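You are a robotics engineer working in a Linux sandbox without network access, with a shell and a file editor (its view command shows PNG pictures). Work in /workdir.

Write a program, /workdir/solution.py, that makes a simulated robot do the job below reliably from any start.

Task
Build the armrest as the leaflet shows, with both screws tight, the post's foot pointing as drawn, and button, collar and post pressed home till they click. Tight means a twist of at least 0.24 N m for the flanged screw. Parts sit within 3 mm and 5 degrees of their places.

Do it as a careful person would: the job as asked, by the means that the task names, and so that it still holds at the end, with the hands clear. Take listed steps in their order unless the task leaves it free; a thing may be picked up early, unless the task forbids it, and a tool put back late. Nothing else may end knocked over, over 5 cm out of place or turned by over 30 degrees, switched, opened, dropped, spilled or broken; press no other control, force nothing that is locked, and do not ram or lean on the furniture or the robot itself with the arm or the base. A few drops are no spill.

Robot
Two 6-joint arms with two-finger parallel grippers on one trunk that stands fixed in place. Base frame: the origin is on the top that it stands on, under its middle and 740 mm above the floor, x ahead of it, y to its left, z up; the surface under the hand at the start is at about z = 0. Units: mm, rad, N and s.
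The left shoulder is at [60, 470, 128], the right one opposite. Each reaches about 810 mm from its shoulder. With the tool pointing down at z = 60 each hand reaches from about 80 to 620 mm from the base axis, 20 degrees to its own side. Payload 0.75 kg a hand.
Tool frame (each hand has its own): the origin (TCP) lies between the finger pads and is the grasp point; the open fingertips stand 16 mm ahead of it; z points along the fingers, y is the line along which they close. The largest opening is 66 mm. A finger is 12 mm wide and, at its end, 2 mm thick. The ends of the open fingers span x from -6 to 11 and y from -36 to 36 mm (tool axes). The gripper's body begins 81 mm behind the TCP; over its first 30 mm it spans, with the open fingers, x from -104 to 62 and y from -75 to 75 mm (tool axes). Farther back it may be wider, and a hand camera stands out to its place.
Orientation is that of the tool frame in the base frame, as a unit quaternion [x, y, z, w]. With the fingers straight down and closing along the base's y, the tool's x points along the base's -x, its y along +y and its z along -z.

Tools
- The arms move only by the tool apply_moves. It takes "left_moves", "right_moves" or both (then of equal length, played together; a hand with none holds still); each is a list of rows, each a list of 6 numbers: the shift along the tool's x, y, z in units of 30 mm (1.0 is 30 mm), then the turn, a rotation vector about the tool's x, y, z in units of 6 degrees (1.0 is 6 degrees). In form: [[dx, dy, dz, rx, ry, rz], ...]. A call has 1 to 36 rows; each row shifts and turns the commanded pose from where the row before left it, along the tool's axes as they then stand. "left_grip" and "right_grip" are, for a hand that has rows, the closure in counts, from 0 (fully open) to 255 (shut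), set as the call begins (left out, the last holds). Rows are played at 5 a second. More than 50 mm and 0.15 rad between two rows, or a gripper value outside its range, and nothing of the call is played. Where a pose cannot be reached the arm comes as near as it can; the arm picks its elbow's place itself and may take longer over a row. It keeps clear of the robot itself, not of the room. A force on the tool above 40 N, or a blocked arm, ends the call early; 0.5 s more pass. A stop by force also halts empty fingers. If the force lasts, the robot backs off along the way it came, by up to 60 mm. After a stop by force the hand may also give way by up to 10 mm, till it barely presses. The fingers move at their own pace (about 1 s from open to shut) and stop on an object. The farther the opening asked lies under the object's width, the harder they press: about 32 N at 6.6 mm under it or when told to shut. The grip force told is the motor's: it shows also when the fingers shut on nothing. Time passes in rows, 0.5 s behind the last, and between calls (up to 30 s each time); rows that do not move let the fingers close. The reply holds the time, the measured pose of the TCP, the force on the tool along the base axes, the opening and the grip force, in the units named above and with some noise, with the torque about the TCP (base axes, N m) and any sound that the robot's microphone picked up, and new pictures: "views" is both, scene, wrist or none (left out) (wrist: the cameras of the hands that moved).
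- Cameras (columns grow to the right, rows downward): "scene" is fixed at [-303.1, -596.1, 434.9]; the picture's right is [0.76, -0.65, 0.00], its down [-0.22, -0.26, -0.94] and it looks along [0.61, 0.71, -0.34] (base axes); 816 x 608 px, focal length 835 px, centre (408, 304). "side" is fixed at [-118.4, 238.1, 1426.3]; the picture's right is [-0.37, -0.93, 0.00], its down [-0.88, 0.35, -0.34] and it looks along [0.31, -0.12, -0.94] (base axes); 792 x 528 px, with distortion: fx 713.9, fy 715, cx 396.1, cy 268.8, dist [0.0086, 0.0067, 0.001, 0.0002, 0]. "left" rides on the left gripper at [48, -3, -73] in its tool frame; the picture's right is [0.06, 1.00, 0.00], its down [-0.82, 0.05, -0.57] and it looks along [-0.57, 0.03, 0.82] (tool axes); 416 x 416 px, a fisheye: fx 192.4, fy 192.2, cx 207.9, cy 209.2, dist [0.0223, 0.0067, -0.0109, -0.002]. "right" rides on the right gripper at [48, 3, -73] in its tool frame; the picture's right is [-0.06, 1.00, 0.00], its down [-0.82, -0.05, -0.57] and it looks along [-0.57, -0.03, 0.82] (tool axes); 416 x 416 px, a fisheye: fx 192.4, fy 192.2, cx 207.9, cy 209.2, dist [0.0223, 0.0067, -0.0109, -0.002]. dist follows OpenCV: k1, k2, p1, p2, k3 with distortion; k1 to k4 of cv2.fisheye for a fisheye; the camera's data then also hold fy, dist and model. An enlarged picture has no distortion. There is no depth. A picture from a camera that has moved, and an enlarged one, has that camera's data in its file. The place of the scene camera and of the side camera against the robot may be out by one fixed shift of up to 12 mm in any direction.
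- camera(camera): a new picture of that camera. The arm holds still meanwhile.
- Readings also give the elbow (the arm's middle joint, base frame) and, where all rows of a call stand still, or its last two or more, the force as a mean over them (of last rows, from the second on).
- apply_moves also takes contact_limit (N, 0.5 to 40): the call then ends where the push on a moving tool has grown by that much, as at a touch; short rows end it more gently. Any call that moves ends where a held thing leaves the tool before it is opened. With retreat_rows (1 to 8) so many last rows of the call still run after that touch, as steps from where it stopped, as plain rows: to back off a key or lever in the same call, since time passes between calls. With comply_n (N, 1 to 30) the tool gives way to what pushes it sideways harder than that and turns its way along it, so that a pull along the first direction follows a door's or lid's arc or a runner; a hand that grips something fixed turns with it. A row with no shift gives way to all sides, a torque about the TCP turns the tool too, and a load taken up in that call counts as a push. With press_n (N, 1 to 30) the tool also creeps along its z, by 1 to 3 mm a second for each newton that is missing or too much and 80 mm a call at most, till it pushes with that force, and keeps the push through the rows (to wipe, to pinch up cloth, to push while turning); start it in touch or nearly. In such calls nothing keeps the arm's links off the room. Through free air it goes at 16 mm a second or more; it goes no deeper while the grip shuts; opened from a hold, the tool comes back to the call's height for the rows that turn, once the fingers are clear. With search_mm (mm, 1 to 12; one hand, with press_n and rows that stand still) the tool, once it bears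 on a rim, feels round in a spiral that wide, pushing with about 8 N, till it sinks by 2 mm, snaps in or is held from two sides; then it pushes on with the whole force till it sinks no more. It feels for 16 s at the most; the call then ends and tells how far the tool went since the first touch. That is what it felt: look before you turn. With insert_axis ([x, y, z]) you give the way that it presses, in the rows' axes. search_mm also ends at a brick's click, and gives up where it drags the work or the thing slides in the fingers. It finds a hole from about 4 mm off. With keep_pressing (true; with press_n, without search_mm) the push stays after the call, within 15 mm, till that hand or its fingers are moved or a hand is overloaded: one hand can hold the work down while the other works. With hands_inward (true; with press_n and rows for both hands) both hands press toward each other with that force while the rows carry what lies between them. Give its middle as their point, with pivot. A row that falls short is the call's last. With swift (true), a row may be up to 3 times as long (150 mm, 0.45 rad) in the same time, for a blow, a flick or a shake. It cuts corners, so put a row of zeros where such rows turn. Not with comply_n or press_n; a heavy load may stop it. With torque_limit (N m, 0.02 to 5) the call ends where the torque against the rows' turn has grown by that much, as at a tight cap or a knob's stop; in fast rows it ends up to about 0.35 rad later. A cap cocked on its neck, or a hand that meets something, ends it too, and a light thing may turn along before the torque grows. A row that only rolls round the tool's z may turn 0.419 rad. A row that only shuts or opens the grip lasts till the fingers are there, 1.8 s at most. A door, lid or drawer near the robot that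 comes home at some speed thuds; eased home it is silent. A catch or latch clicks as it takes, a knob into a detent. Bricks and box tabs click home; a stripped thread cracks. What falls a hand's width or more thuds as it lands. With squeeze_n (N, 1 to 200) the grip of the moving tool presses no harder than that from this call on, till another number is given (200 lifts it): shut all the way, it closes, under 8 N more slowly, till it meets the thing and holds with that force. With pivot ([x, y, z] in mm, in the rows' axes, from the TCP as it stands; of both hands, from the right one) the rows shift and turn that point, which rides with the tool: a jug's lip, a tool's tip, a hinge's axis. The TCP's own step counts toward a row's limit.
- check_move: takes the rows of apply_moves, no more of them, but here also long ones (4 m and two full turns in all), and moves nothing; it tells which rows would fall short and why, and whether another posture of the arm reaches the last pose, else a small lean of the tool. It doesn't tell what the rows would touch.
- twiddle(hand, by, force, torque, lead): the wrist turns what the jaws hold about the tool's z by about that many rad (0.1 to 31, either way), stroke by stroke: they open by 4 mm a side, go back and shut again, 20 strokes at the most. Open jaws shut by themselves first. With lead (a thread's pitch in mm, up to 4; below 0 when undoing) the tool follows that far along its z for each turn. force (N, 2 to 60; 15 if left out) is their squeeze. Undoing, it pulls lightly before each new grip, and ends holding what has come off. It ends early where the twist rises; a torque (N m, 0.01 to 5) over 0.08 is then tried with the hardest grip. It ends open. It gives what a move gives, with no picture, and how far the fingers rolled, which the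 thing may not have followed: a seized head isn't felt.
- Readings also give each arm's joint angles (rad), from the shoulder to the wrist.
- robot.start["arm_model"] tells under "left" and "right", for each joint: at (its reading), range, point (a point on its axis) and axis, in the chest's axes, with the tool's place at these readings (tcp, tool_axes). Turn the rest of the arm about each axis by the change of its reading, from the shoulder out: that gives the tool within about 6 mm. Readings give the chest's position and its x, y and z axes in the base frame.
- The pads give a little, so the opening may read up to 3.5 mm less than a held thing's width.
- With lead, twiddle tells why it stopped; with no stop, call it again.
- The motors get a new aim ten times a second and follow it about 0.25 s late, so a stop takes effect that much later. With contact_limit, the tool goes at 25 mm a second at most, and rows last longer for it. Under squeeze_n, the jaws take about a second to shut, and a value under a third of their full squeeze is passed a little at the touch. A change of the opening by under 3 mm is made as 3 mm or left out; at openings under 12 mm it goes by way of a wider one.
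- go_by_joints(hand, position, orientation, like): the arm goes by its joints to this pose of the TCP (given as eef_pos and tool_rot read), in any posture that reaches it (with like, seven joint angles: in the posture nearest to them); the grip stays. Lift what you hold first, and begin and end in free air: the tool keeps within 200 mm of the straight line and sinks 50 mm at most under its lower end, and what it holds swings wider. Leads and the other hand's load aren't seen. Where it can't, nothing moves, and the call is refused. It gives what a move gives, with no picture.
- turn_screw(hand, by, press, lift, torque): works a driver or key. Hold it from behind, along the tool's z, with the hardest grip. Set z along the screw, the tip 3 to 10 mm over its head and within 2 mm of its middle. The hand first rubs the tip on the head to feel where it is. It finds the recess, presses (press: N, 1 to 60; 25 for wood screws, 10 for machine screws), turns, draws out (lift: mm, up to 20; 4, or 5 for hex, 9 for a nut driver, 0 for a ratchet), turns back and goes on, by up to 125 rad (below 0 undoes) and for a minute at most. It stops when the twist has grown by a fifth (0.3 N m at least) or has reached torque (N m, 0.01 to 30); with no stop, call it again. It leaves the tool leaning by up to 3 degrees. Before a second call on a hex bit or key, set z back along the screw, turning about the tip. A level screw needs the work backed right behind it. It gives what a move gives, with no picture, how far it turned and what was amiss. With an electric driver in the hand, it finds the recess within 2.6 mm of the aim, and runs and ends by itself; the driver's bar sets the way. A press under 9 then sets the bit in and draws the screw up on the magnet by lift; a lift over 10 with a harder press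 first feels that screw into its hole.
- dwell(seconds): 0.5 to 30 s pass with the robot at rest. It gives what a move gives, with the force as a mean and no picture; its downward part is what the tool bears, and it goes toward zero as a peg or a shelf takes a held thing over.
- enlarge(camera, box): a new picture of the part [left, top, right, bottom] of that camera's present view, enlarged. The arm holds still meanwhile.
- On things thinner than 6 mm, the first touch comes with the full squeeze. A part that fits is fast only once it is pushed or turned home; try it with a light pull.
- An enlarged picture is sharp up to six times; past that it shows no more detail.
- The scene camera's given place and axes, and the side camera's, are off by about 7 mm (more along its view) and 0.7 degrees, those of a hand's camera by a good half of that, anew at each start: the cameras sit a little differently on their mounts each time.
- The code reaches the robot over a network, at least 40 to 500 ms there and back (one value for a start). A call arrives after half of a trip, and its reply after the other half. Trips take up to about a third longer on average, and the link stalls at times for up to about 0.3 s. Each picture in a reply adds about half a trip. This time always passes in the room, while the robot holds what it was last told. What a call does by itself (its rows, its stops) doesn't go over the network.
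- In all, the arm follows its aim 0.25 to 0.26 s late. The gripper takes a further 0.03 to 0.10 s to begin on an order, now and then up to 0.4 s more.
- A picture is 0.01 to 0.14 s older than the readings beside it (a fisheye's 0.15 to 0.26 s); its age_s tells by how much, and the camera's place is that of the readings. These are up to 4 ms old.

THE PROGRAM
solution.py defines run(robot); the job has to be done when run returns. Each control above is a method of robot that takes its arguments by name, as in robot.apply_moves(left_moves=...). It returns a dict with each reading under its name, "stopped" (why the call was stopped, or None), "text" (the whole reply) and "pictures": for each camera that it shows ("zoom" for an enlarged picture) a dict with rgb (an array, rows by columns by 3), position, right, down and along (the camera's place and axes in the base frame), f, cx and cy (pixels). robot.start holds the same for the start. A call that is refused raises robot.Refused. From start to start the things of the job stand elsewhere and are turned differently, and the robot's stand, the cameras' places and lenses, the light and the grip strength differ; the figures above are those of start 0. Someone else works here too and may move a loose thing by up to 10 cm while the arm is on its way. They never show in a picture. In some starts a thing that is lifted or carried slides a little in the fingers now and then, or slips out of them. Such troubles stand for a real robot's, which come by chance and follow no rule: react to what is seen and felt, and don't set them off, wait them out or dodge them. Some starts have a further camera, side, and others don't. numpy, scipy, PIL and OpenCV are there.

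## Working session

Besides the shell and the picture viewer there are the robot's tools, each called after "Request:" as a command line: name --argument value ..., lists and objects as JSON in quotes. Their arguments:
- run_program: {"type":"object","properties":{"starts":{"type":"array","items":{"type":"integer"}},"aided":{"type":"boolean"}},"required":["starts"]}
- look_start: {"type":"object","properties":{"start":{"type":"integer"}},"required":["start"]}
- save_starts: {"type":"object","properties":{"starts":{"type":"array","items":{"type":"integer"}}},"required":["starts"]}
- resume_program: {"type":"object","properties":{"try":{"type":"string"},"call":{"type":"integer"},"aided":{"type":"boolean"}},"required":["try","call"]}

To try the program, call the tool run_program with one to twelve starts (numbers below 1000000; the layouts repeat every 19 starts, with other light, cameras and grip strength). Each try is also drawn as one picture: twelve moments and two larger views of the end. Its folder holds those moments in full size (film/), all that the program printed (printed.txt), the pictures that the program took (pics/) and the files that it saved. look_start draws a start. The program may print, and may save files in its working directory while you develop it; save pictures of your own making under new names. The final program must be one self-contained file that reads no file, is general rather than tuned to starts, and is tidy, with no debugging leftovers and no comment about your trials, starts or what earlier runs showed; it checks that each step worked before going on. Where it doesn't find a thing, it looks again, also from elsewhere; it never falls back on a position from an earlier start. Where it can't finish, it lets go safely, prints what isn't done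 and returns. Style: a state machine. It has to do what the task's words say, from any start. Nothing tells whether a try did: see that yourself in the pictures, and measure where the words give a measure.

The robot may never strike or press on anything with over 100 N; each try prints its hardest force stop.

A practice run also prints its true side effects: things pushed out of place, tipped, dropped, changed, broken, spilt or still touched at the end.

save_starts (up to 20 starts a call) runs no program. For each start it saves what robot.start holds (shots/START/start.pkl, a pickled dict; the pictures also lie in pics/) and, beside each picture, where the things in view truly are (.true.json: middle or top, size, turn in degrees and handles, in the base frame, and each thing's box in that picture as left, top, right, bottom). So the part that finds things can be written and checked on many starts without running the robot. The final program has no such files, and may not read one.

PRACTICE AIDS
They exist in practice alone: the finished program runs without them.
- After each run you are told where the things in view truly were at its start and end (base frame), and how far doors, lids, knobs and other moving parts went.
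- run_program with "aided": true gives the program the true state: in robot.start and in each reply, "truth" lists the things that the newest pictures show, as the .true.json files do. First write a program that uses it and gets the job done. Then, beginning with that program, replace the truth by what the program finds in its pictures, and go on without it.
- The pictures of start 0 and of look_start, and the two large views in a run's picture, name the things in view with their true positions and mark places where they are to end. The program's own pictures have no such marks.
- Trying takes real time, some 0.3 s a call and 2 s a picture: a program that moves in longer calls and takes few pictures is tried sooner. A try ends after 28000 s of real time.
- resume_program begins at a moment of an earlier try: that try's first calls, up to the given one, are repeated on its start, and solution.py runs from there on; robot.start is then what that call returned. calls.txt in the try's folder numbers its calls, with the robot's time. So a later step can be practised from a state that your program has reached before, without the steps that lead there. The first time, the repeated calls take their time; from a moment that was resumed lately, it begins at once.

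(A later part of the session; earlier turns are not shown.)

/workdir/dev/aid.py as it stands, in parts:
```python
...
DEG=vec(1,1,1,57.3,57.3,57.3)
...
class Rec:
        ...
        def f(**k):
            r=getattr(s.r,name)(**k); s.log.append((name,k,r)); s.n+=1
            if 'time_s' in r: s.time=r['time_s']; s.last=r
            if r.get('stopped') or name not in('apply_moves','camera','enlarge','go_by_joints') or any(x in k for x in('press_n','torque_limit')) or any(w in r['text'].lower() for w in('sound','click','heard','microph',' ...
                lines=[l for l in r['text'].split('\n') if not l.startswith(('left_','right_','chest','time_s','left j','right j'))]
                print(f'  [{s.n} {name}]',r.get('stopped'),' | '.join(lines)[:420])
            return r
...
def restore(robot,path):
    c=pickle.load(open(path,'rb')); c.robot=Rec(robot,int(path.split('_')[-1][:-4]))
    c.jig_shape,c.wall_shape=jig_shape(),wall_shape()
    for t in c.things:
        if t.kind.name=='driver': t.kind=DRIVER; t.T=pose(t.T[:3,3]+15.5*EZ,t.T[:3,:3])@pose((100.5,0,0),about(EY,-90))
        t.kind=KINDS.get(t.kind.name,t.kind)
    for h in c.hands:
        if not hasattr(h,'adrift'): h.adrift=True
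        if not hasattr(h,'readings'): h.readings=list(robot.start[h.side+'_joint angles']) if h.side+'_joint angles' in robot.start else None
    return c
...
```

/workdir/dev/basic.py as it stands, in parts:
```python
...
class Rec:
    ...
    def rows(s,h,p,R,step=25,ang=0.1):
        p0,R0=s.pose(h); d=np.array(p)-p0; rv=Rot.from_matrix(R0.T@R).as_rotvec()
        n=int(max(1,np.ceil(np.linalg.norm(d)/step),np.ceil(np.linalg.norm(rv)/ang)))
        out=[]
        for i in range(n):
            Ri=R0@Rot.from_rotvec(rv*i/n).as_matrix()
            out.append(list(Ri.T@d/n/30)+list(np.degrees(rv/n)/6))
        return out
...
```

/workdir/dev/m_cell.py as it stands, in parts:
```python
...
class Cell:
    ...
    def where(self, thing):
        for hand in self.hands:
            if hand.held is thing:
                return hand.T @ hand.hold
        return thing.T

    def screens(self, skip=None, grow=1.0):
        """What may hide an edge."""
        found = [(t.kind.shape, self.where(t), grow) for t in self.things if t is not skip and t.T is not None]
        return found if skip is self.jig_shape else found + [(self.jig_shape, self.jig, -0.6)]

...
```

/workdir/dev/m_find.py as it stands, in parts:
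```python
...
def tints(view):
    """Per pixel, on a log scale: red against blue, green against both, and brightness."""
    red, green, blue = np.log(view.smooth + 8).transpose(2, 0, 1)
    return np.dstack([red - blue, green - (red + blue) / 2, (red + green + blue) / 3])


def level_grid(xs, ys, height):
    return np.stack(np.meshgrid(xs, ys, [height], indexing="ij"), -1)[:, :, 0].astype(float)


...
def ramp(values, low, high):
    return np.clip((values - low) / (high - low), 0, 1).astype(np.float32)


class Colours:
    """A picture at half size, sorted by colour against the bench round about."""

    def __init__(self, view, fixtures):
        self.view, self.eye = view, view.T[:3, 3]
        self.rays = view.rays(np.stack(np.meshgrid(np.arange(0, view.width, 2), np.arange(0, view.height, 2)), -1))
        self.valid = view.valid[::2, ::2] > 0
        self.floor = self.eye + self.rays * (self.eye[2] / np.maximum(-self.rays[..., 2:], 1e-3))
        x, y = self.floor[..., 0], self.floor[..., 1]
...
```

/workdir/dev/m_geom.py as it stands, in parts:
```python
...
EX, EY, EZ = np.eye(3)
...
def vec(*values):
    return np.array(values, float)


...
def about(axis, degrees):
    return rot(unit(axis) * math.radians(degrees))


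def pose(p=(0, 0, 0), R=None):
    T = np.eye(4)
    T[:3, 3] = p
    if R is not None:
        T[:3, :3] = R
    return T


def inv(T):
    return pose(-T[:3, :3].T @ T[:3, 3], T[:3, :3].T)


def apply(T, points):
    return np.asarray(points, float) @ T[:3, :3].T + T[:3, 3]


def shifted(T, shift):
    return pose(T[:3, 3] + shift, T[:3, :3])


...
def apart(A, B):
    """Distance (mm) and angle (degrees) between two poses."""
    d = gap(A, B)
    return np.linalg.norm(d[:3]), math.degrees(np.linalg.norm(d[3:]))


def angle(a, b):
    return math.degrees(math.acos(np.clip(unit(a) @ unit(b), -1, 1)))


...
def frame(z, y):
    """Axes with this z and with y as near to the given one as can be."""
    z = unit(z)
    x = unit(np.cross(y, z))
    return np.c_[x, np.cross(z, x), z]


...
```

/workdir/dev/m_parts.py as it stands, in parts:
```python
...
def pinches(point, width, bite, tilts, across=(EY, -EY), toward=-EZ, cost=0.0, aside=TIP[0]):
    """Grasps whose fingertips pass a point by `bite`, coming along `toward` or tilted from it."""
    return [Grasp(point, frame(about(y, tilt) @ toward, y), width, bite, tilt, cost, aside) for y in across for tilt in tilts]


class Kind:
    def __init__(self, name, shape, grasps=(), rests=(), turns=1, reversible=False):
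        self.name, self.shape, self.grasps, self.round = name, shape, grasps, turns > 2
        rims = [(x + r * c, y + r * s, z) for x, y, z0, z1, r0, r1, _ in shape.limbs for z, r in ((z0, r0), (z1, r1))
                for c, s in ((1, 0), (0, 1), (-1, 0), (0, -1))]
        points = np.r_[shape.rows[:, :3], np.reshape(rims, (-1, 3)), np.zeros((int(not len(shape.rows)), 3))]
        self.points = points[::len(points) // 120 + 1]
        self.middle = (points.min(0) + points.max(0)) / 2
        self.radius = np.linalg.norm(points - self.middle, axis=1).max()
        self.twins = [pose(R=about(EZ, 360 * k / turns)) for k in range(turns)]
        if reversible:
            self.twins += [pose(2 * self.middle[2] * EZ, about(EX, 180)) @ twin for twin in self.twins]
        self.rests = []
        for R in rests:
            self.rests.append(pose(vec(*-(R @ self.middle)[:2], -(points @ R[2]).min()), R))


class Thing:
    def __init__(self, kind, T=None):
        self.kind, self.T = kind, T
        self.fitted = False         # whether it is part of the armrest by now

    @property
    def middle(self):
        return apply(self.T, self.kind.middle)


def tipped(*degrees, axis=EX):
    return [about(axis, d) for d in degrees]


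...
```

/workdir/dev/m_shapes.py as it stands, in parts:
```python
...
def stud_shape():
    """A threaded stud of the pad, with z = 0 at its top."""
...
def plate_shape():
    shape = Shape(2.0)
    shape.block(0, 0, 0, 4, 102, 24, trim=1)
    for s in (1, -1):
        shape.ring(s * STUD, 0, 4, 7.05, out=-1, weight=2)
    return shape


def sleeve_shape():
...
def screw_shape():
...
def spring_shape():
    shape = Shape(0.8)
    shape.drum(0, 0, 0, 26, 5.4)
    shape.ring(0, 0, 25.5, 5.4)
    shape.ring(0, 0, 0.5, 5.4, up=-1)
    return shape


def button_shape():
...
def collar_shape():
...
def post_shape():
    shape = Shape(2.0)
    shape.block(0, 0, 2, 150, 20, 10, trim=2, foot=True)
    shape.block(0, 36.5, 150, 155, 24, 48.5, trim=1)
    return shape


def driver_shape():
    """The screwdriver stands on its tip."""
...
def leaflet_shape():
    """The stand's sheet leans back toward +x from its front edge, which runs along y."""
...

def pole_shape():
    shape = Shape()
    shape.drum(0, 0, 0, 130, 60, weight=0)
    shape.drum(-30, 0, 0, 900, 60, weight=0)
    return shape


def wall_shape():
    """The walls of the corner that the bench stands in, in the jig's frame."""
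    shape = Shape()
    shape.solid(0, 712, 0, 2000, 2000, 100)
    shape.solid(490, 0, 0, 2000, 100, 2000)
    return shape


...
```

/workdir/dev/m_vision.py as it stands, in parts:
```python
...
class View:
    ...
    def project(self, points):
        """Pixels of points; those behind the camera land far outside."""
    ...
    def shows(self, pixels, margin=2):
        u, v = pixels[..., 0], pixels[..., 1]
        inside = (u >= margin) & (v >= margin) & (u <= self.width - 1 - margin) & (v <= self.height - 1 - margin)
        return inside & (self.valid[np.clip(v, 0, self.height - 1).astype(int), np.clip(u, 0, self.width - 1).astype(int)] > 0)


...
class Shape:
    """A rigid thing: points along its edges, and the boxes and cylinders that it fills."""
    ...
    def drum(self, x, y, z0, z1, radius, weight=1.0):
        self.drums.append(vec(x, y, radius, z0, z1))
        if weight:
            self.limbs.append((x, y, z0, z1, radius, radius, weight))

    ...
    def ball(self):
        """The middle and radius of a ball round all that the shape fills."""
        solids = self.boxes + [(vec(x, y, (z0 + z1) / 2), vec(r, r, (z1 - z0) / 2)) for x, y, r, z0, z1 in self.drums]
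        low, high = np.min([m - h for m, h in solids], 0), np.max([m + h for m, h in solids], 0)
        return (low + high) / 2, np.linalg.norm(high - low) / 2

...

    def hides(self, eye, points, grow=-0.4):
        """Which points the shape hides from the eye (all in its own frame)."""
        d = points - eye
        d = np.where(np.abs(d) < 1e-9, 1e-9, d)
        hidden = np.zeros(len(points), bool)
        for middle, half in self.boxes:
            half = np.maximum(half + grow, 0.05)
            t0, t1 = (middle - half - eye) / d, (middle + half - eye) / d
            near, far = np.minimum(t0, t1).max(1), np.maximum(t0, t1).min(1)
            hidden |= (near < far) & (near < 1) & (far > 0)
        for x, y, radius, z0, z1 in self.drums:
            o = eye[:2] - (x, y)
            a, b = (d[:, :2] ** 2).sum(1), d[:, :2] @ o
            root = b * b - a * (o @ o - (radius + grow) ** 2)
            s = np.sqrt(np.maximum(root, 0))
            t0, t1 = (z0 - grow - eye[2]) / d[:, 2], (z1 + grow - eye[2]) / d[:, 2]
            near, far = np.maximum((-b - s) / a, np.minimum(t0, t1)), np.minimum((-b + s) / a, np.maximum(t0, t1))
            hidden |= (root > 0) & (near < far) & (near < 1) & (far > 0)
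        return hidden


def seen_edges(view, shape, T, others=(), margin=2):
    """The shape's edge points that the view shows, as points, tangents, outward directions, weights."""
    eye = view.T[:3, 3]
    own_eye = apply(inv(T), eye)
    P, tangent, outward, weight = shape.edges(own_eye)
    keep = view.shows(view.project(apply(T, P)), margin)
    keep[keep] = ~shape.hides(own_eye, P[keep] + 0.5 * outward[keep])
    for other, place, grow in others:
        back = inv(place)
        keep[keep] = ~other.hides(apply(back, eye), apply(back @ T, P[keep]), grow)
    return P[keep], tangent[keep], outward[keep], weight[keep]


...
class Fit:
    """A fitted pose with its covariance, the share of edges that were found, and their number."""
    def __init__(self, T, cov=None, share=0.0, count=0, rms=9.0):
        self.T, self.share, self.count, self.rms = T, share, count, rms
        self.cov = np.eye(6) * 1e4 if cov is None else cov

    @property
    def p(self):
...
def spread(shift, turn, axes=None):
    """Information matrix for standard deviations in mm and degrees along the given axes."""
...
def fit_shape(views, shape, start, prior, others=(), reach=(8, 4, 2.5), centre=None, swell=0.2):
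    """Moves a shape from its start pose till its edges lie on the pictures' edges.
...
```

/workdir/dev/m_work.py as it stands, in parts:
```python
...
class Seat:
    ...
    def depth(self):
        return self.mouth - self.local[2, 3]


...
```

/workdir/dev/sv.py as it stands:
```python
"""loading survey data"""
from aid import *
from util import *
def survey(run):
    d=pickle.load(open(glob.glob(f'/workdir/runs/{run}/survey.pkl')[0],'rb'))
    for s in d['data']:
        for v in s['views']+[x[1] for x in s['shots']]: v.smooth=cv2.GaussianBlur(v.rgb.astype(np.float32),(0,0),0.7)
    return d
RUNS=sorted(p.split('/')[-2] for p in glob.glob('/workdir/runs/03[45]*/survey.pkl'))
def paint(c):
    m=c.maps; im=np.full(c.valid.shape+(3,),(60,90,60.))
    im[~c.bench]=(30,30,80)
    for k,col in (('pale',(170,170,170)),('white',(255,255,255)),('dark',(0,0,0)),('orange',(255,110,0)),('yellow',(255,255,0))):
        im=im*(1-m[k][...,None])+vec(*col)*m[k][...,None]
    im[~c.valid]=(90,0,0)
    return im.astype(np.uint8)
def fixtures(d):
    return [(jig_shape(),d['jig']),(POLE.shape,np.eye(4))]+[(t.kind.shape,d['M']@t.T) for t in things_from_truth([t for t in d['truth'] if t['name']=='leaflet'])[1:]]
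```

```bash
cd /workdir; python - <<'E'
s=open('dev/m_vision.py').read()
a=s.index('    def hides(self'); b=s.index('def seen_edges')
s=s[:a]+'''    def entry(self, eye, d, grow=-0.4):
        """After how many of the steps d each ray from the eye meets the shape (all in its own frame)."""
        d = np.where(np.abs(d) < 1e-9, 1e-9, d)
        spans = []
        for middle, half in self.boxes:
            half = np.maximum(half + grow, 0.05)
            t0, t1 = (middle - half - eye) / d, (middle + half - eye) / d
            spans.append((np.minimum(t0, t1).max(1), np.maximum(t0, t1).min(1)))
        for x, y, radius, z0, z1 in self.drums:
            o = eye[:2] - (x, y)
            a, b = (d[:, :2] ** 2).sum(1), d[:, :2] @ o
            s = np.sqrt(np.maximum(b * b - a * (o @ o - (radius + grow) ** 2), 0))
            t0, t1 = (z0 - grow - eye[2]) / d[:, 2], (z1 + grow - eye[2]) / d[:, 2]
            spans.append((np.maximum((-b - s) / a, np.minimum(t0, t1)), np.minimum((-b + s) / a, np.maximum(t0, t1))))
        return np.min([np.where((near < far) & (far > 0), near, np.inf) for near, far in spans], 0)

    def hides(self, eye, points, grow=-0.4):
        return self.entry(eye, points - eye, grow) < 1


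'''+s[b:]
open('dev/m_vision.py','w').write(s)

s=open('dev/m_shapes.py').read()
a=s.index('def pole_shape'); b=s.index('def wall_shape')
s=s[:a]+'''def stand_shape():
    """The robot's own foot and the feet of its arms, in the base frame."""
    shape = Shape()
    shape.drum(0, 0, 0, 130, 60, weight=0)
    shape.drum(-30, 0, 0, 900, 60, weight=0)
    for side in (1, -1):
        shape.drum(60, side * 470, 0, 22, 112, weight=0)
    return shape


'''+s[b:]
open('dev/m_shapes.py','w').write(s)

s=open('dev/m_parts.py').read()
a=s.index('class Kind'); b=s.index('class Thing')
s=s[:a]+'''class Kind:
    """What is known of a sort of thing. `marks` are points inside it, by the colour that it has there."""

    def __init__(self, name, shape, marks=None, grasps=(), rests=(), turns=1, reversible=False):
        self.name, self.shape, self.marks, self.grasps, self.round = name, shape, marks, grasps, turns > 2
        rims = [(x + r * c, y + r * s, z) for x, y, z0, z1, r0, r1, _ in shape.limbs for z, r in ((z0, r0), (z1, r1))
                for c, s in ((1, 0), (0, 1), (-1, 0), (0, -1))]
        points = np.r_[shape.rows[:, :3], np.reshape(rims, (-1, 3)), np.zeros((int(not len(shape.rows)), 3))]
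        self.points = points[::len(points) // 120 + 1]
        self.middle = (points.min(0) + points.max(0)) / 2
        self.radius = np.linalg.norm(points - self.middle, axis=1).max()
        self.twins = [pose(R=about(EZ, 360 * k / turns)) for k in range(turns)]
        if reversible:
            self.twins += [pose(2 * self.middle[2] * EZ, about(EX, 180)) @ twin for twin in self.twins]
        self.rests = [pose(vec(*-(R @ self.middle)[:2], -(points @ R[2]).min()), R) for R in rests]


'''+s[b:]
a=s.index('STEEP =')
s=s[:a]+'''def lattice(xs, ys, zs):
    return np.stack(np.meshgrid(xs, ys, zs, indexing="ij"), -1).reshape(-1, 3).astype(float)


def hoop(radius, zs, count=6):
    return np.array([about(EZ, 360 * k / count) @ (radius, 0, z) for k in range(count) for z in zs])


STEEP = (0, 10, -10, 20, -20, 30, -30, 40, -40, 48, -48, 60, -60)
ALL_ROUND = STEEP + (75, -75, 90, -90, 105, -105, 120, -120, 135, -135, 150, -150, 180)
PLATE = Kind("plate", plate_shape(), {"pale": lattice(np.linspace(-96, 96, 8), (-18, 18), 2)},
             pinches((0, 0, 2), 48, 3, STEEP[:7], (EY,)), tipped(0), 2, True)
SLEEVE = Kind("sleeve", sleeve_shape(), {"dark": np.r_[lattice((-94, -70, -40, 40, 70, 94), (-15, 15), 5), lattice((-19, 19), (-9, 9), (50, 92))]},
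              pinches((0, 0, 70), 31.2, 4, STEEP), tipped(0, 96, -96))
SCREW = Kind("screw", screw_shape(), {"grey": np.r_[hoop(8, [12.5]), lattice(0, 0, (2, 7, 15))]},
             pinches((0, 0, 12.6), 20, 4.5, ALL_ROUND, (EY,)), tipped(0, 58, 180), 24)
SCREW_UPRIGHT = pinches((0, 0, 12.6), 20, 3, (0,), (EY,), aside=1.0)
SPRING = Kind("spring", spring_shape(), {"grey": hoop(3.8, (2, 9, 17, 24), 4)},
              pinches((0, 0, 18), 11, 2.5, ALL_ROUND[:17], (EY,)), tipped(0, 90), 24, True)
BUTTON = Kind("button", button_shape(), {"orange": hoop(11, (3, 19))},
              pinches((0, 0, 12), 27, 4, ALL_ROUND, (EY,)), tipped(0, 180, 90), 24)
COLLAR = Kind("collar", collar_shape(), {"grey": np.r_[lattice((-26, 26), (-15, 0, 15), (3, 15)), lattice((-9, 9), (-16, 16), (3, 15))]},
              pinches((0, 0, 9), 38.4, 4, ALL_ROUND, (EY,)) + pinches((0, 0, 9), 58.4, 4, ALL_ROUND, (EX,), cost=2),
              tipped(0, 180, 90) + tipped(90, axis=EY), 2)
POST = Kind("post", post_shape(), {"black": np.r_[lattice((-10, 10), 0, np.linspace(10, 144, 7)), lattice((-12, 12), (25, 50, 76), 152.5)]},
            [g for s in (1, -1) for g in pinches((0, 0, 122), 20, 8, (-17, -8, -28), (s * EY,), toward=-s * EX)],
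            tipped(88.5, -88.5, axis=EY) + tipped(95, 180))
DRIVER = Kind("screwdriver", driver_shape(),
              {"yellow": lattice(0, (-7, 7), (108, 116, 190, 196)), "black": lattice(0, (-9, 9), (135, 155, 175)), "grey": lattice(0, 0, (30, 60, 85))},
              pinches((0, 0, 170), 33.4, 9, (-17,), (EY,), toward=-EX), tipped(-90, axis=EY), 24)
LEAFLET = Kind("leaflet", leaflet_shape(),
               {"white": np.r_[lattice(2, np.linspace(-203, 203, 9), 5), lattice(20, (-203, 203), 40)],
                "bench": np.r_[lattice(-9, np.linspace(-203, 203, 9), 0), lattice((0, 15), (-222, 222), 0)]})
STUD_TOP_KIND = None
BUSH = Kind("stud", stud_shape(), turns=24)
STAND = Kind("stand", stand_shape())
'''.replace('STUD_TOP_KIND = None\n','')
open('dev/m_parts.py','w').write(s)

s=open('dev/m_find.py').read()
a=s.index('class Colours')
s=s[:a]+'''class Sight:
    """A hand's picture at half size, sorted by colour against the bench round about."""

    def __init__(self, view):
        self.view, self.eye = view, view.T[:3, 3]
        self.rays = view.rays(np.stack(np.meshgrid(np.arange(0, view.width, 2), np.arange(0, view.height, 2)), -1))
        self.valid = view.valid[::2, ::2] > 0
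        self.floor = self.eye + self.rays * (self.eye[2] / np.maximum(-self.rays[..., 2:], 1e-3))
        self.depth = np.full(self.valid.shape, np.inf)      # how far off the nearest known thing is
        self.claimed = np.zeros_like(self.valid)            # where a known part's colour is to be expected
        self.maps = {}

    def sort(self, bench):
        """Works out the colours, given the pixels that mostly show the bare bench."""
        tint = tints(self.view)[::2, ::2]
        bench = bench if bench.sum() > 200 else np.ones_like(bench)
        usual = np.percentile(tint[bench], 60, axis=0)
        plain = np.float32(bench & np.all(np.abs(tint - usual) < (0.17, 0.06, 0.45), -1))[..., None]
        blurred = cv2.GaussianBlur(np.dstack([tint * plain, plain]), (0, 0), 14)
        warm, green, bright = (tint - (blurred[..., :3] + 0.02 * usual) / (blurred[..., 3:] + 0.02)).transpose(2, 0, 1)
        grey = ramp(-warm, 0.08, 0.19) * ramp(warm + 0.1 * bright, -0.72, -0.58) * ramp(-green, -0.2, -0.12)
        dark = np.maximum(ramp(-bright, 0.7, 0.95) * ramp(-warm, -0.3, -0.15), grey * ramp(-bright, 0.15, 0.4))
        self.maps = {"grey": grey, "dark": np.maximum(dark, 0.4 * grey), "black": np.maximum(dark, 0.7 * grey),
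                     "pale": grey * ramp(bright, -0.65, -0.35), "white": grey * ramp(bright, 0.0, 0.2),
                     "orange": ramp(warm, 0.32, 0.48) * ramp(-green, -0.19, -0.13),
                     "yellow": ramp(warm, 0.05, 0.2) * ramp(green, 0.11, 0.19)}
        self.maps["bench"] = 1 - np.max([grey, dark, ramp(np.abs(warm), 0.35, 0.5), ramp(np.abs(green), 0.11, 0.19)], 0)

    def distances(self, shape, T, grow=0.0):
        """How far off the shape is at each pixel."""
        eye, rays = apply(inv(T), self.eye), self.rays @ T[:3, :3]
        middle, radius = shape.ball()
        near = rays @ (middle - eye) > math.sqrt(max((middle - eye) @ (middle - eye) - (radius + grow) ** 2, 0))
        near |= np.linalg.norm(middle - eye) < radius + grow
        found = np.full(near.shape, np.inf)
        found[near] = shape.entry(eye, rays[near], grow)
        return found

    def explain(self, shape, T, claims=True):
        self.depth = np.minimum(self.depth, self.distances(shape, T, -1.0))
        if claims:
            self.claimed |= np.isfinite(self.distances(shape, T, 2.5))

    def read(self, colour, points):
        """How much of a colour there is at each point, and how much that reading counts."""
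        pixels = self.view.project(points)
        col, row = np.clip(np.rint(pixels / 2), 0, len(self.valid) - 1).astype(int).T
        far = np.linalg.norm(points - self.eye, axis=1)
        weight = self.view.shows(pixels, 0) * (far < self.depth[row, col] + 6) * np.minimum(1, (350 / far) ** 2)
        return self.maps[colour][row, col], weight * np.where(self.claimed[row, col], 0.15, 1)

    def colour_of(self, kind):
        return np.max([self.maps[colour] for colour in kind.marks], 0)

    def overlap(self, kind, T):
        """Pixels that a part would cover: how many have its colour and how many there are."""
        covered = (self.distances(kind.shape, T) < self.depth + 6) & np.isfinite(self.distances(kind.shape, T)) & self.valid & ~self.claimed
        return self.colour_of(kind)[covered].sum(), covered.sum()


def likeness(sights, marks, axes, places):
    """How well a thing's marks have their colours, for one set of axes at many places."""
    total, count = 0.0, 0
    for colour, points in marks.items():
        spots = (places[:, None] + points @ axes.T).reshape(-1, 3)
        value, weight = np.array([sight.read(colour, spots) for sight in sights]).transpose(1, 0, 2)
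        total += (((value * weight).sum(0) + 0.04) / (weight.sum(0) + 0.1)).reshape(len(places), -1).sum(1)
        count += len(points)
    return total / count


def propose(sights, kind, places, count):
    """The likeliest poses of a thing that rests with its middle over one of these places."""
    found = []
    for rest in kind.rests:
        even = kind.round and abs(rest[2, 2]) > 0.99
        yaws = [0] if even else np.arange(0, 360, 8 if kind.radius > 50 else 15)
        for yaw in yaws:
            T = pose(R=about(EZ, yaw)) @ rest
            few = {colour: points[::4] for colour, points in kind.marks.items()}
            rough = likeness(sights, few, T[:3, :3], places + T[:3, 3])
            chosen = places[np.argsort(-rough)[:120]]
            scores = likeness(sights, kind.marks, T[:3, :3], chosen + T[:3, 3])
            best = chosen[scores > scores.max() - 0.015]
            near = best[np.linalg.norm(best - chosen[scores.argmax()], axis=1) < 0.3 * kind.radius + 3]
            found.append((scores.max(), shifted(T, near.mean(0))))
    return [T for score, T in sorted(found, key=lambda option: -option[0])[:count] if score > 0.4]
'''
open('dev/m_find.py','w').write(s)
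E
sed -i 's/POLE/STAND/g' dev/aid.py dev/sv.py; sed -i "s/t.kind=KINDS.get(t.kind.name,t.kind)/t.kind=KINDS.get(t.kind.name,STAND)/" dev/aid.py
```

```text
(no output)
```

```bash
cd /workdir; python - <<'E'
s=open('dev/m_find.py').read()
a=s.index('    def colour_of')
s=s[:a]+'''    def overlap(self, kind, T):
        """Pixels of the part's colour that it covers, pixels that it covers, and pixels of its colour beside it."""
        colour = np.max([self.maps[name] for name in kind.marks], 0) * (self.valid & ~self.claimed)
        distances = self.distances(kind.shape, T)
        covered = np.isfinite(distances) & (distances < self.depth + 6) & self.valid & ~self.claimed
        beside = np.isfinite(self.distances(kind.shape, T, 9)) & ~covered
        return vec(colour[covered].sum(), covered.sum(), colour[beside].sum())


def agreement(sights, kind, T):
    """How well a thing's outline and the patch of its colour agree, from 0 to 1."""
    hit, covered, beside = sum(sight.overlap(kind, T) for sight in sights)
    return hit / (covered + beside + 5)


def likeness(sights, marks, axes, origins):
    """How well a thing's marks have their colours, for one set of axes at many places."""
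    total, count = 0.0, 0
    for colour, points in marks.items():
        spots = (origins[:, None] + points @ axes.T).reshape(-1, 3)
        value, weight = np.array([sight.read(colour, spots) for sight in sights]).transpose(1, 0, 2)
        total += (((value * weight).sum(0) + 0.04) / (weight.sum(0) + 0.1)).reshape(len(origins), -1).sum(1)
        count += len(points)
    return total / count


def propose(sights, kind, rest, places, yaws):
    """The likeliest poses of a thing that rests in this way on one of these places."""
    colour, points = next(iter(kind.marks.items()))
    anchor, few = points[0], {name: marks[1::3] for name, marks in kind.marks.items()}
    places = places + apply(rest, anchor)[2] * EZ
    places = places[np.argsort(-likeness(sights, {colour: np.zeros((1, 3))}, np.eye(3), places))[:1500]]
    found = []
    for yaw in [0] if kind.round and abs(rest[2, 2]) > 0.99 else yaws:
        R = about(EZ, yaw) @ rest[:3, :3]
        origins = places - R @ anchor
        origins = origins[np.argsort(-likeness(sights, few, R, origins))[:150]]
        scores = likeness(sights, kind.marks, R, origins)
        top = origins[scores.argmax()]
        alike = (scores > scores.max() - 0.02) & (np.linalg.norm((origins - top) * (1, 1, 50), axis=1) < 0.3 * kind.radius + 3)
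        found.append((scores.max(), pose(origins[alike].mean(0), R)))
    return [T for score, T in sorted(found, key=lambda option: -option[0])[:8] if score > 0.35]


def recognise(sights, kind, places, screens, yaws=range(0, 360, 10)):
    """For each way that a thing can rest, the pose that suits the pictures best, with its score."""
    views, fits = [sight.view for sight in sights], []
    large = kind.radius > 50
    prior = spread((8, 8, 12 if large else 1.5), (6, 6, 8) if large else (2, 2, 12))
    for rest in kind.rests:
        options = [(agreement(sights, kind, T), T) for T in propose(sights, kind, rest, places, yaws)]
        options = [T for value, T in sorted(options, key=lambda option: -option[0])[:2] if value > 0.2]
        tried = [fit_shape(views, kind.shape, T, prior, screens, (9, 6, 4, 2.5)) for T in options]
        for fit in tried:
            fit.score = fit.share * min(1, fit.count / 40) + agreement(sights, kind, fit.T)
        fits.append(max(tried, key=lambda fit: fit.score, default=Fit(rest)))
    return fits
'''
open('dev/m_find.py','w').write(s)
s=open('dev/m_vision.py').read()
s=s.replace('''        self.cov = np.eye(6) * 1e4 if cov is None else cov
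''','''        self.cov = np.eye(6) * 1e4 if cov is None else cov
        self.score = 0.0
''')
open('dev/m_vision.py','w').write(s)
E
cat >> dev/sv.py <<'E'
def sight(v,d,leaflet=True):
    s=Sight(v)
    for k,(sh,T) in enumerate(fixtures(d)[:3 if leaflet else 2]): s.explain(sh,T,k>0)
    x,y=s.floor[...,0],s.floor[...,1]
    s.sort(s.valid&np.isinf(s.depth)&(x>30)&(x<d['jig'][0,3]+(330 if leaflet else 140))&(abs(y)<540))
    return s
E
cat > tmp/t46.py <<'E'
import sys; sys.path.insert(0,'/workdir/dev')
from sv import *
out={}; ims=[]
for run in RUNS[int(sys.argv[1])::2]:
    d=survey(run); J=d['jig']; M=d['M']; T={t['name']:t for t in d['truth']}
    S=[sight(s['views'][0],d) for s in d['data']]; screens=[(sh,t,-0.6) for sh,t in fixtures(d)]
    line=run; found=[]
    for kind,name,hs in ((PLATE,'backing plate',(22,)),(DRIVER,'cross screwdriver',(0,)),(SLEEVE,'arm sleeve',(0,)),(POST,'arm post',(0,14))):
        t0=time.time(); places=np.concatenate([level_grid(np.arange(60,720,6),np.arange(-500,560,6),h).reshape(-1,3) for h in hs])
        F=recognise(S,kind,places,screens); f=max(F,key=lambda f:f.score)
        e=apply(inv(M)@f.T,kind.middle)-T[name]['centre']
        line+=f'\n   {kind.name[:5]} {[round(x.score,2) for x in F]} sh {f.share:.2f} err {e.round()} z-tilt {angle(f.T[:3,2],EZ):.0f} true {T[name]["tilt"]} xup {f.T[2,0]:.2f} {time.time()-t0:.1f}s'
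        for s in S: s.explain(kind.shape,f.T)
        screens.append((kind.shape,f.T,1)); found.append((kind.name,f.T))
    print(line,flush=True); pickle.dump(found,open(f'tmp/big_{run}.pkl','wb'))
E
python tmp/t46.py 0 > tmp/o0.txt & python tmp/t46.py 1 > tmp/o1.txt; wait; cat tmp/o0.txt tmp/o1.txt | sed 's/np.float64//g'
```

```text
034_start1
   plate [(1.85)] sh 0.97 err [ 0.  0. -0.] z-tilt 2 true 0 xup 0.00 0.4s
   screw [(1.48)] sh 0.77 err [-3. -0. -4.] z-tilt 86 true 0 xup 1.00 0.6s
   sleev [(1.67), (0.99), (0.92)] sh 0.79 err [ 0.  2. -2.] z-tilt 0 true 0 xup 0.00 1.3s
   post [(0.95), (1.6), (1.27), (1.21)] sh 0.86 err [-0.  2. -0.] z-tilt 101 true 100 xup 0.98 1.8s
035_start10
   plate [(1.87)] sh 0.99 err [ 0. -0. -0.] z-tilt 1 true 0 xup 0.00 0.4s
   screw [(1.59)] sh 0.85 err [-3.  0. -3.] z-tilt 87 true 0 xup 1.00 0.6s
   sleev [(1.67), (1.19), (1.27)] sh 0.82 err [-2. -7. -0.] z-tilt 7 true 0 xup 0.00 1.3s
   post [(1.27), (1.71), (1.11), (1.27)] sh 0.96 err [ 1.  0. -1.] z-tilt 96 true 96 xup 0.99 1.5s
035_start15
   plate [(1.89)] sh 1.00 err [-0.  0. -0.] z-tilt 1 true 0 xup 0.00 0.4s
   screw [(1.56)] sh 0.86 err [-2. -1. -3.] z-tilt 87 true 0 xup 1.00 0.6s
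   sleev [(1.67), (1.26), (1.2)] sh 0.78 err [-0.  0. -0.] z-tilt 0 true 0 xup -0.01 1.3s
   post [(1.31), (1.58), (1.14), (1.13)] sh 0.86 err [ 1. -1. -1.] z-tilt 89 true 88 xup 1.00 1.5s
035_start24
   plate [(1.88)] sh 0.99 err [ 0.  0. -0.] z-tilt 2 true 0 xup 0.00 0.4s
   screw [(1.64)] sh 0.90 err [-3.  1. -3.] z-tilt 88 true 0 xup 1.00 0.6s
   sleev [(1.74), (1.37), (1.03)] sh 0.84 err [ 0. -1. -0.] z-tilt 0 true 0 xup 0.00 1.5s
   post [(1.3), (1.73), (1.1), (1.15)] sh 0.92 err [-0. -1. -1.] z-tilt 88 true 88 xup 1.00 1.7s
035_start28
   plate [(1.9)] sh 1.00 err [ 0.  0. -0.] z-tilt 2 true 0 xup -0.00 0.4s
   screw [(1.51)] sh 0.83 err [-3. -0. -3.] z-tilt 87 true 0 xup 1.00 0.6s
   sleev [(1.7), (1.11), (1.23)] sh 0.79 err [0. 0. 0.] z-tilt 0 true 0 xup -0.00 1.6s
   post [(1.2), (1.64), (1.22), (1.12)] sh 0.93 err [ 0.  1. -1.] z-tilt 89 true 88 xup 1.00 1.7s
035_start30
   plate [(1.86)] sh 0.99 err [ 0.  0. -0.] z-tilt 1 true 0 xup 0.00 0.4s
   screw [(1.15)] sh 0.55 err [-110.   -3.    6.] z-tilt 99 true 0 xup 0.98 0.6s
   sleev [(1.72), (1.13), (1.09)] sh 0.83 err [0. 1. 1.] z-tilt 1 true 0 xup 0.00 1.5s
   post [(1.26), (1.52), (1.09), (1.21)] sh 0.74 err [ 1.  2. -2.] z-tilt 87 true 88 xup 1.00 1.6s
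035_start35
   plate [(1.87)] sh 0.99 err [ 0.  0. -1.] z-tilt 1 true 0 xup -0.00 0.4s
   screw [(1.65)] sh 0.88 err [-2. -1. -3.] z-tilt 87 true 0 xup 0.99 0.6s
   sleev [(1.81), (0.87), (1.12)] sh 0.91 err [ 1.  1. -2.] z-tilt 2 true 0 xup -0.03 1.5s
   post [(1.21), (1.65), (1.28), (1.15)] sh 0.88 err [-0. -1. -1.] z-tilt 88 true 88 xup 0.99 1.6s
034_start6
   plate [(1.89)] sh 1.00 err [ 0.  0. -1.] z-tilt 1 true 0 xup -0.01 0.4s
   screw [(1.09)] sh 0.51 err [-107.   -7.    1.] z-tilt 96 true 1 xup 0.99 0.6s
   sleev [(1.68), (0.88), (1.03)] sh 0.77 err [ 1. -1. -0.] z-tilt 1 true 0 xup 0.00 1.4s
   post [(1.16), (1.67), (1.2), (1.16)] sh 0.88 err [-1.  1. -1.] z-tilt 91 true 91 xup 0.92 1.8s
035_start12
   plate [(1.87)] sh 1.00 err [-0.  0. -0.] z-tilt 0 true 0 xup -0.00 0.4s
   screw [(1.31)] sh 0.63 err [-108.    3.   -1.] z-tilt 89 true 0 xup 1.00 0.5s
   sleev [(1.65), (1.16), (1.23)] sh 0.76 err [-0.  3. -1.] z-tilt 2 true 0 xup 0.00 1.3s
   post [(1.16), (1.66), (1.22), (1.1)] sh 0.90 err [ 1. -1. -1.] z-tilt 89 true 88 xup 1.00 1.5s
035_start2
   plate [(1.87)] sh 1.00 err [ 0.  0. -0.] z-tilt 1 true 0 xup 0.00 0.4s
   screw [(1.59)] sh 0.90 err [-2. -1. -3.] z-tilt 87 true 0 xup 1.00 0.5s
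   sleev [(1.71), (1.33), (1.2)] sh 0.82 err [ 1.  0. -1.] z-tilt 1 true 0 xup -0.01 1.3s
   post [(1.35), (1.72), (1.21), (1.2)] sh 0.87 err [ 1.  0. -1.] z-tilt 92 true 92 xup 1.00 1.6s
035_start26
   plate [(1.86)] sh 0.99 err [ 0. -0. -0.] z-tilt 1 true 0 xup -0.00 0.4s
   screw [(1.48)] sh 0.84 err [-2. -1. -3.] z-tilt 87 true 0 xup 0.99 0.5s
   sleev [(1.68), (0.91), (1.17)] sh 0.81 err [ 0.  1. -2.] z-tilt 2 true 0 xup -0.03 1.6s
   post [(1.56), (1.75), (1.1), (1.13)] sh 0.92 err [ 1. -0. -1.] z-tilt 88 true 88 xup 1.00 1.8s
035_start3
   plate [(1.89)] sh 1.00 err [ 0.  0. -0.] z-tilt 1 true 0 xup 0.00 0.4s
   screw [(1.55)] sh 0.88 err [-3.  0. -3.] z-tilt 88 true 0 xup 1.00 0.5s
   sleev [(1.73), (1.27), (1.26)] sh 0.81 err [-1.  0. -0.] z-tilt 1 true 0 xup 0.01 1.6s
   post [(1.24), (1.65), (1.15), (1.14)] sh 0.91 err [ 1. -0. -1.] z-tilt 82 true 82 xup 0.99 1.5s
035_start32
   plate [(1.86)] sh 0.99 err [ 0.  0. -0.] z-tilt 1 true 0 xup -0.00 0.4s
   screw [(1.29)] sh 0.66 err [-105.  -19.   -2.] z-tilt 91 true 0 xup 1.00 0.5s
   sleev [(1.69), (1.18), (1.15)] sh 0.78 err [-0. -2.  1.] z-tilt 2 true 0 xup 0.00 1.5s
   post [(1.25), (1.7), (1.19), (1.13)] sh 0.91 err [ 1. -1. -2.] z-tilt 95 true 95 xup 1.00 1.6s
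035_start4
   plate [(1.81)] sh 0.94 err [-0. -0. -1.] z-tilt 1 true 0 xup 0.01 0.4s
   screw [(1.47)] sh 0.75 err [-3.  3. -2.] z-tilt 87 true 0 xup 1.00 0.5s
   sleev [(1.57), (1.14), (1.19)] sh 0.72 err [ 1. -3. -4.] z-tilt 3 true 0 xup 0.03 1.3s
   post [(1.11), (1.62), (1.03), (0.96)] sh 0.83 err [ 0. -1. -1.] z-tilt 84 true 84 xup 0.99 1.6s
```

```bash
cd /workdir; python - <<'E'
s=open('dev/m_find.py').read()
s=s.replace('''    return [T for score, T in sorted(found, key=lambda option: -option[0])[:8] if score > 0.35]
''','''    kept = []
    for score, T in sorted(found, key=lambda option: -option[0]):
        if score > 0.35 and all(apart(T @ twin, other)[1] > 18 for other in kept for twin in kind.twins[:1 if kind.round else 4]):
            kept.append(T)
    return kept[:6]
''')
s=s.replace('''    large = kind.radius > 50
    prior = spread((8, 8, 12 if large else 1.5), (6, 6, 8) if large else (2, 2, 12))
''','''    prior = spread((8, 8, 12), (6, 6, 8)) if kind is POST else spread((8, 8, 1.5), (1.5, 1.5, 12))
''')
s=s.replace("key=lambda option: -option[0])[:2] if value > 0.2]","key=lambda option: -option[0])[:3] if value > 0.2]")
open('dev/m_find.py','w').write(s)
s=open('dev/m_parts.py').read()
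s=s.replace('''lattice((0, 15), (-222, 222), 0)]})''','''lattice((0, 15), (-222, 222), 0)]}, rests=tipped(0))''')
open('dev/m_parts.py','w').write(s)
E
cat > tmp/t47.py <<'E'
import sys; sys.path.insert(0,'/workdir/dev')
from sv import *
for run in RUNS[int(sys.argv[1])::2]:
    d=survey(run); J=d['jig']; M=d['M']; T={t['name']:t for t in d['truth']}; t0=time.time()
    S=[sight(s['views'][0],d,False) for s in d['data'][:2]]; screens=[(sh,t,-0.6) for sh,t in fixtures(d)[:2]]
    places=level_grid(np.arange(J[0,3]+90,J[0,3]+280,5),np.arange(-520,100,5),0).reshape(-1,3)
    Ts=propose(S,LEAFLET,LEAFLET.rests[0],places,range(-20,21,2))
    f=fit_shape([s.view for s in S],LEAFLET.shape,Ts[0],spread((8,8,.5),(.3,.3,3)),screens,(8,5,3))
    true=fixtures(d)[2][1]
    print(run,len(Ts),(gap(Ts[0],true)*DEG)[[0,1,5]].round(),'%.2f'%likeness(S,LEAFLET.marks,f.T[:3,:3],f.p[None])[0],'%.2f'%f.share,f.count,(gap(f.T,true)*DEG)[[0,1,5]].round(1),'%.1f'%(time.time()-t0))
E
python tmp/t47.py 0 > tmp/o0.txt & python tmp/t47.py 1 > tmp/o1.txt; wait; cat tmp/o0.txt tmp/o1.txt
python tmp/t46.py 0 > tmp/o0.txt & python tmp/t46.py 1 > tmp/o1.txt; wait; cat tmp/o0.txt tmp/o1.txt | sed 's/np.float64//g' | grep -E "screw|sleev" | cut -c1-90
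```

```text
034_start1 2 [ 1. -4.  0.] 0.79 0.93 106 [ 2.5 -0.5 -0.1] 0.2
035_start10 2 [ 0. -2.  1.] 0.91 1.00 121 [ 2.2 -1.1  0.4] 0.2
035_start15 2 [ 3. -1.  1.] 0.91 0.99 109 [ 2.7  0.1 -0. ] 0.2
035_start24 2 [-0. 22.  1.] 0.72 0.82 92 [ 1.8 14.7 -0.1] 0.2
035_start28 2 [ 2.  4. -0.] 0.83 0.92 120 [ 2.2 -0.4 -0.5] 0.2
035_start30 2 [ 1.  1. -0.] 0.92 1.00 123 [ 1.7  0.4 -0.2] 0.2
035_start35 3 [2. 3. 0.] 0.88 1.00 135 [ 1.9 -0.4  0.1] 0.2
034_start6 3 [ 1.  3. -0.] 0.91 1.00 121 [ 1.9 -0.3  0.1] 0.2
035_start12 3 [ 3. -2.  1.] 0.91 1.00 129 [ 2.8 -0.6  0.2] 0.2
035_start2 3 [ 4. -3.  0.] 0.82 0.95 118 [ 2.4 -0.5  0. ] 0.2
035_start26 3 [ 6.  8. -0.] 0.78 0.97 140 [ 1.9 -0.3 -0.1] 0.2
035_start3 2 [ 4. -6. -0.] 0.77 0.93 98 [ 2.4 -1.1 -0.4] 0.2
035_start32 3 [3. 2. 0.] 0.82 0.99 131 [ 1.9 -0.5  0.1] 0.2
035_start4 3 [0. 2. 0.] 0.77 1.00 134 [ 1.8 -0.5 -0. ] 0.2
   screw [(1.47)] sh 0.76 err [-3.  0. -3.] z-tilt 88 true 0 xup 1.00 0.6s
   sleev [(1.66), (0.96), (1.23)] sh 0.79 err [ 0.  2. -2.] z-tilt 0 true 0 xup 0.00 1.5s
   screw [(1.59)] sh 0.85 err [-3.  0. -2.] z-tilt 88 true 0 xup 1.00 0.8s
   sleev [(1.61), (1.36), (1.22)] sh 0.75 err [-1. -4. -0.] z-tilt 3 true 0 xup 0.00 1.7s
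   screw [(1.55)] sh 0.86 err [-2. -1. -3.] z-tilt 88 true 0 xup 1.00 0.6s
   sleev [(1.7), (1.19), (1.15)] sh 0.81 err [-0.  0. -0.] z-tilt 0 true 0 xup 0.01 1.5s
   screw [(1.64)] sh 0.90 err [-2.  1. -2.] z-tilt 89 true 0 xup 1.00 0.6s
   sleev [(1.74), (1.29), (1.25)] sh 0.85 err [ 0. -1. -0.] z-tilt 0 true 0 xup 0.00 1.7s
   screw [(1.52)] sh 0.84 err [-3.  0. -3.] z-tilt 88 true 0 xup 1.00 0.7s
   sleev [(1.7), (1.09), (1.22)] sh 0.79 err [0. 0. 0.] z-tilt 0 true 0 xup -0.00 1.7s
   screw [(1.49)] sh 0.79 err [-3. -1. -3.] z-tilt 89 true 0 xup 1.00 0.6s
   sleev [(1.72), (1.08), (1.24)] sh 0.83 err [0. 1. 1.] z-tilt 1 true 0 xup 0.00 1.7s
   screw [(1.67)] sh 0.91 err [-2. -1. -3.] z-tilt 88 true 0 xup 1.00 0.7s
   sleev [(1.81), (1.07), (1.16)] sh 0.91 err [ 1.  1. -2.] z-tilt 1 true 0 xup -0.02 1.6s
   screw [(1.37)] sh 0.78 err [-2.  0. -2.] z-tilt 89 true 1 xup 1.00 0.6s
   sleev [(1.67), (0.84), (1.29)] sh 0.77 err [ 1. -1. -0.] z-tilt 1 true 0 xup -0.00 1.5s
   screw [(1.59)] sh 0.90 err [-2.  0. -2.] z-tilt 89 true 0 xup 1.00 0.7s
   sleev [(1.67), (1.19), (1.19)] sh 0.78 err [-0.  3. -1.] z-tilt 2 true 0 xup 0.00 1.9s
   screw [(1.62)] sh 0.93 err [-2. -1. -2.] z-tilt 88 true 0 xup 1.00 0.6s
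   sleev [(1.71), (1.33), (1.23)] sh 0.82 err [ 1.  0. -1.] z-tilt 1 true 0 xup -0.01 1.7s
   screw [(1.46)] sh 0.83 err [-3. -1. -3.] z-tilt 88 true 0 xup 1.00 0.6s
   sleev [(1.68), (1.0), (1.19)] sh 0.81 err [ 0.  1. -1.] z-tilt 1 true 0 xup -0.02 1.7s
   screw [(1.55)] sh 0.88 err [-3.  1. -2.] z-tilt 89 true 0 xup 1.00 0.6s
   sleev [(1.71), (1.27), (1.27)] sh 0.80 err [-1.  0. -0.] z-tilt 1 true 0 xup 0.01 1.8s
   screw [(1.64)] sh 0.91 err [-2. -0. -3.] z-tilt 88 true 0 xup 1.00 0.6s
   sleev [(1.69), (1.33), (1.19)] sh 0.78 err [ 0. -0.  0.] z-tilt 1 true 0 xup 0.01 1.9s
   screw [(1.43)] sh 0.72 err [-2.  3. -1.] z-tilt 88 true 0 xup 1.00 0.6s
   sleev [(1.57), (0.96), (1.21)] sh 0.72 err [ 1. -3. -4.] z-tilt 3 true 0 xup 0.03 1.7s
```

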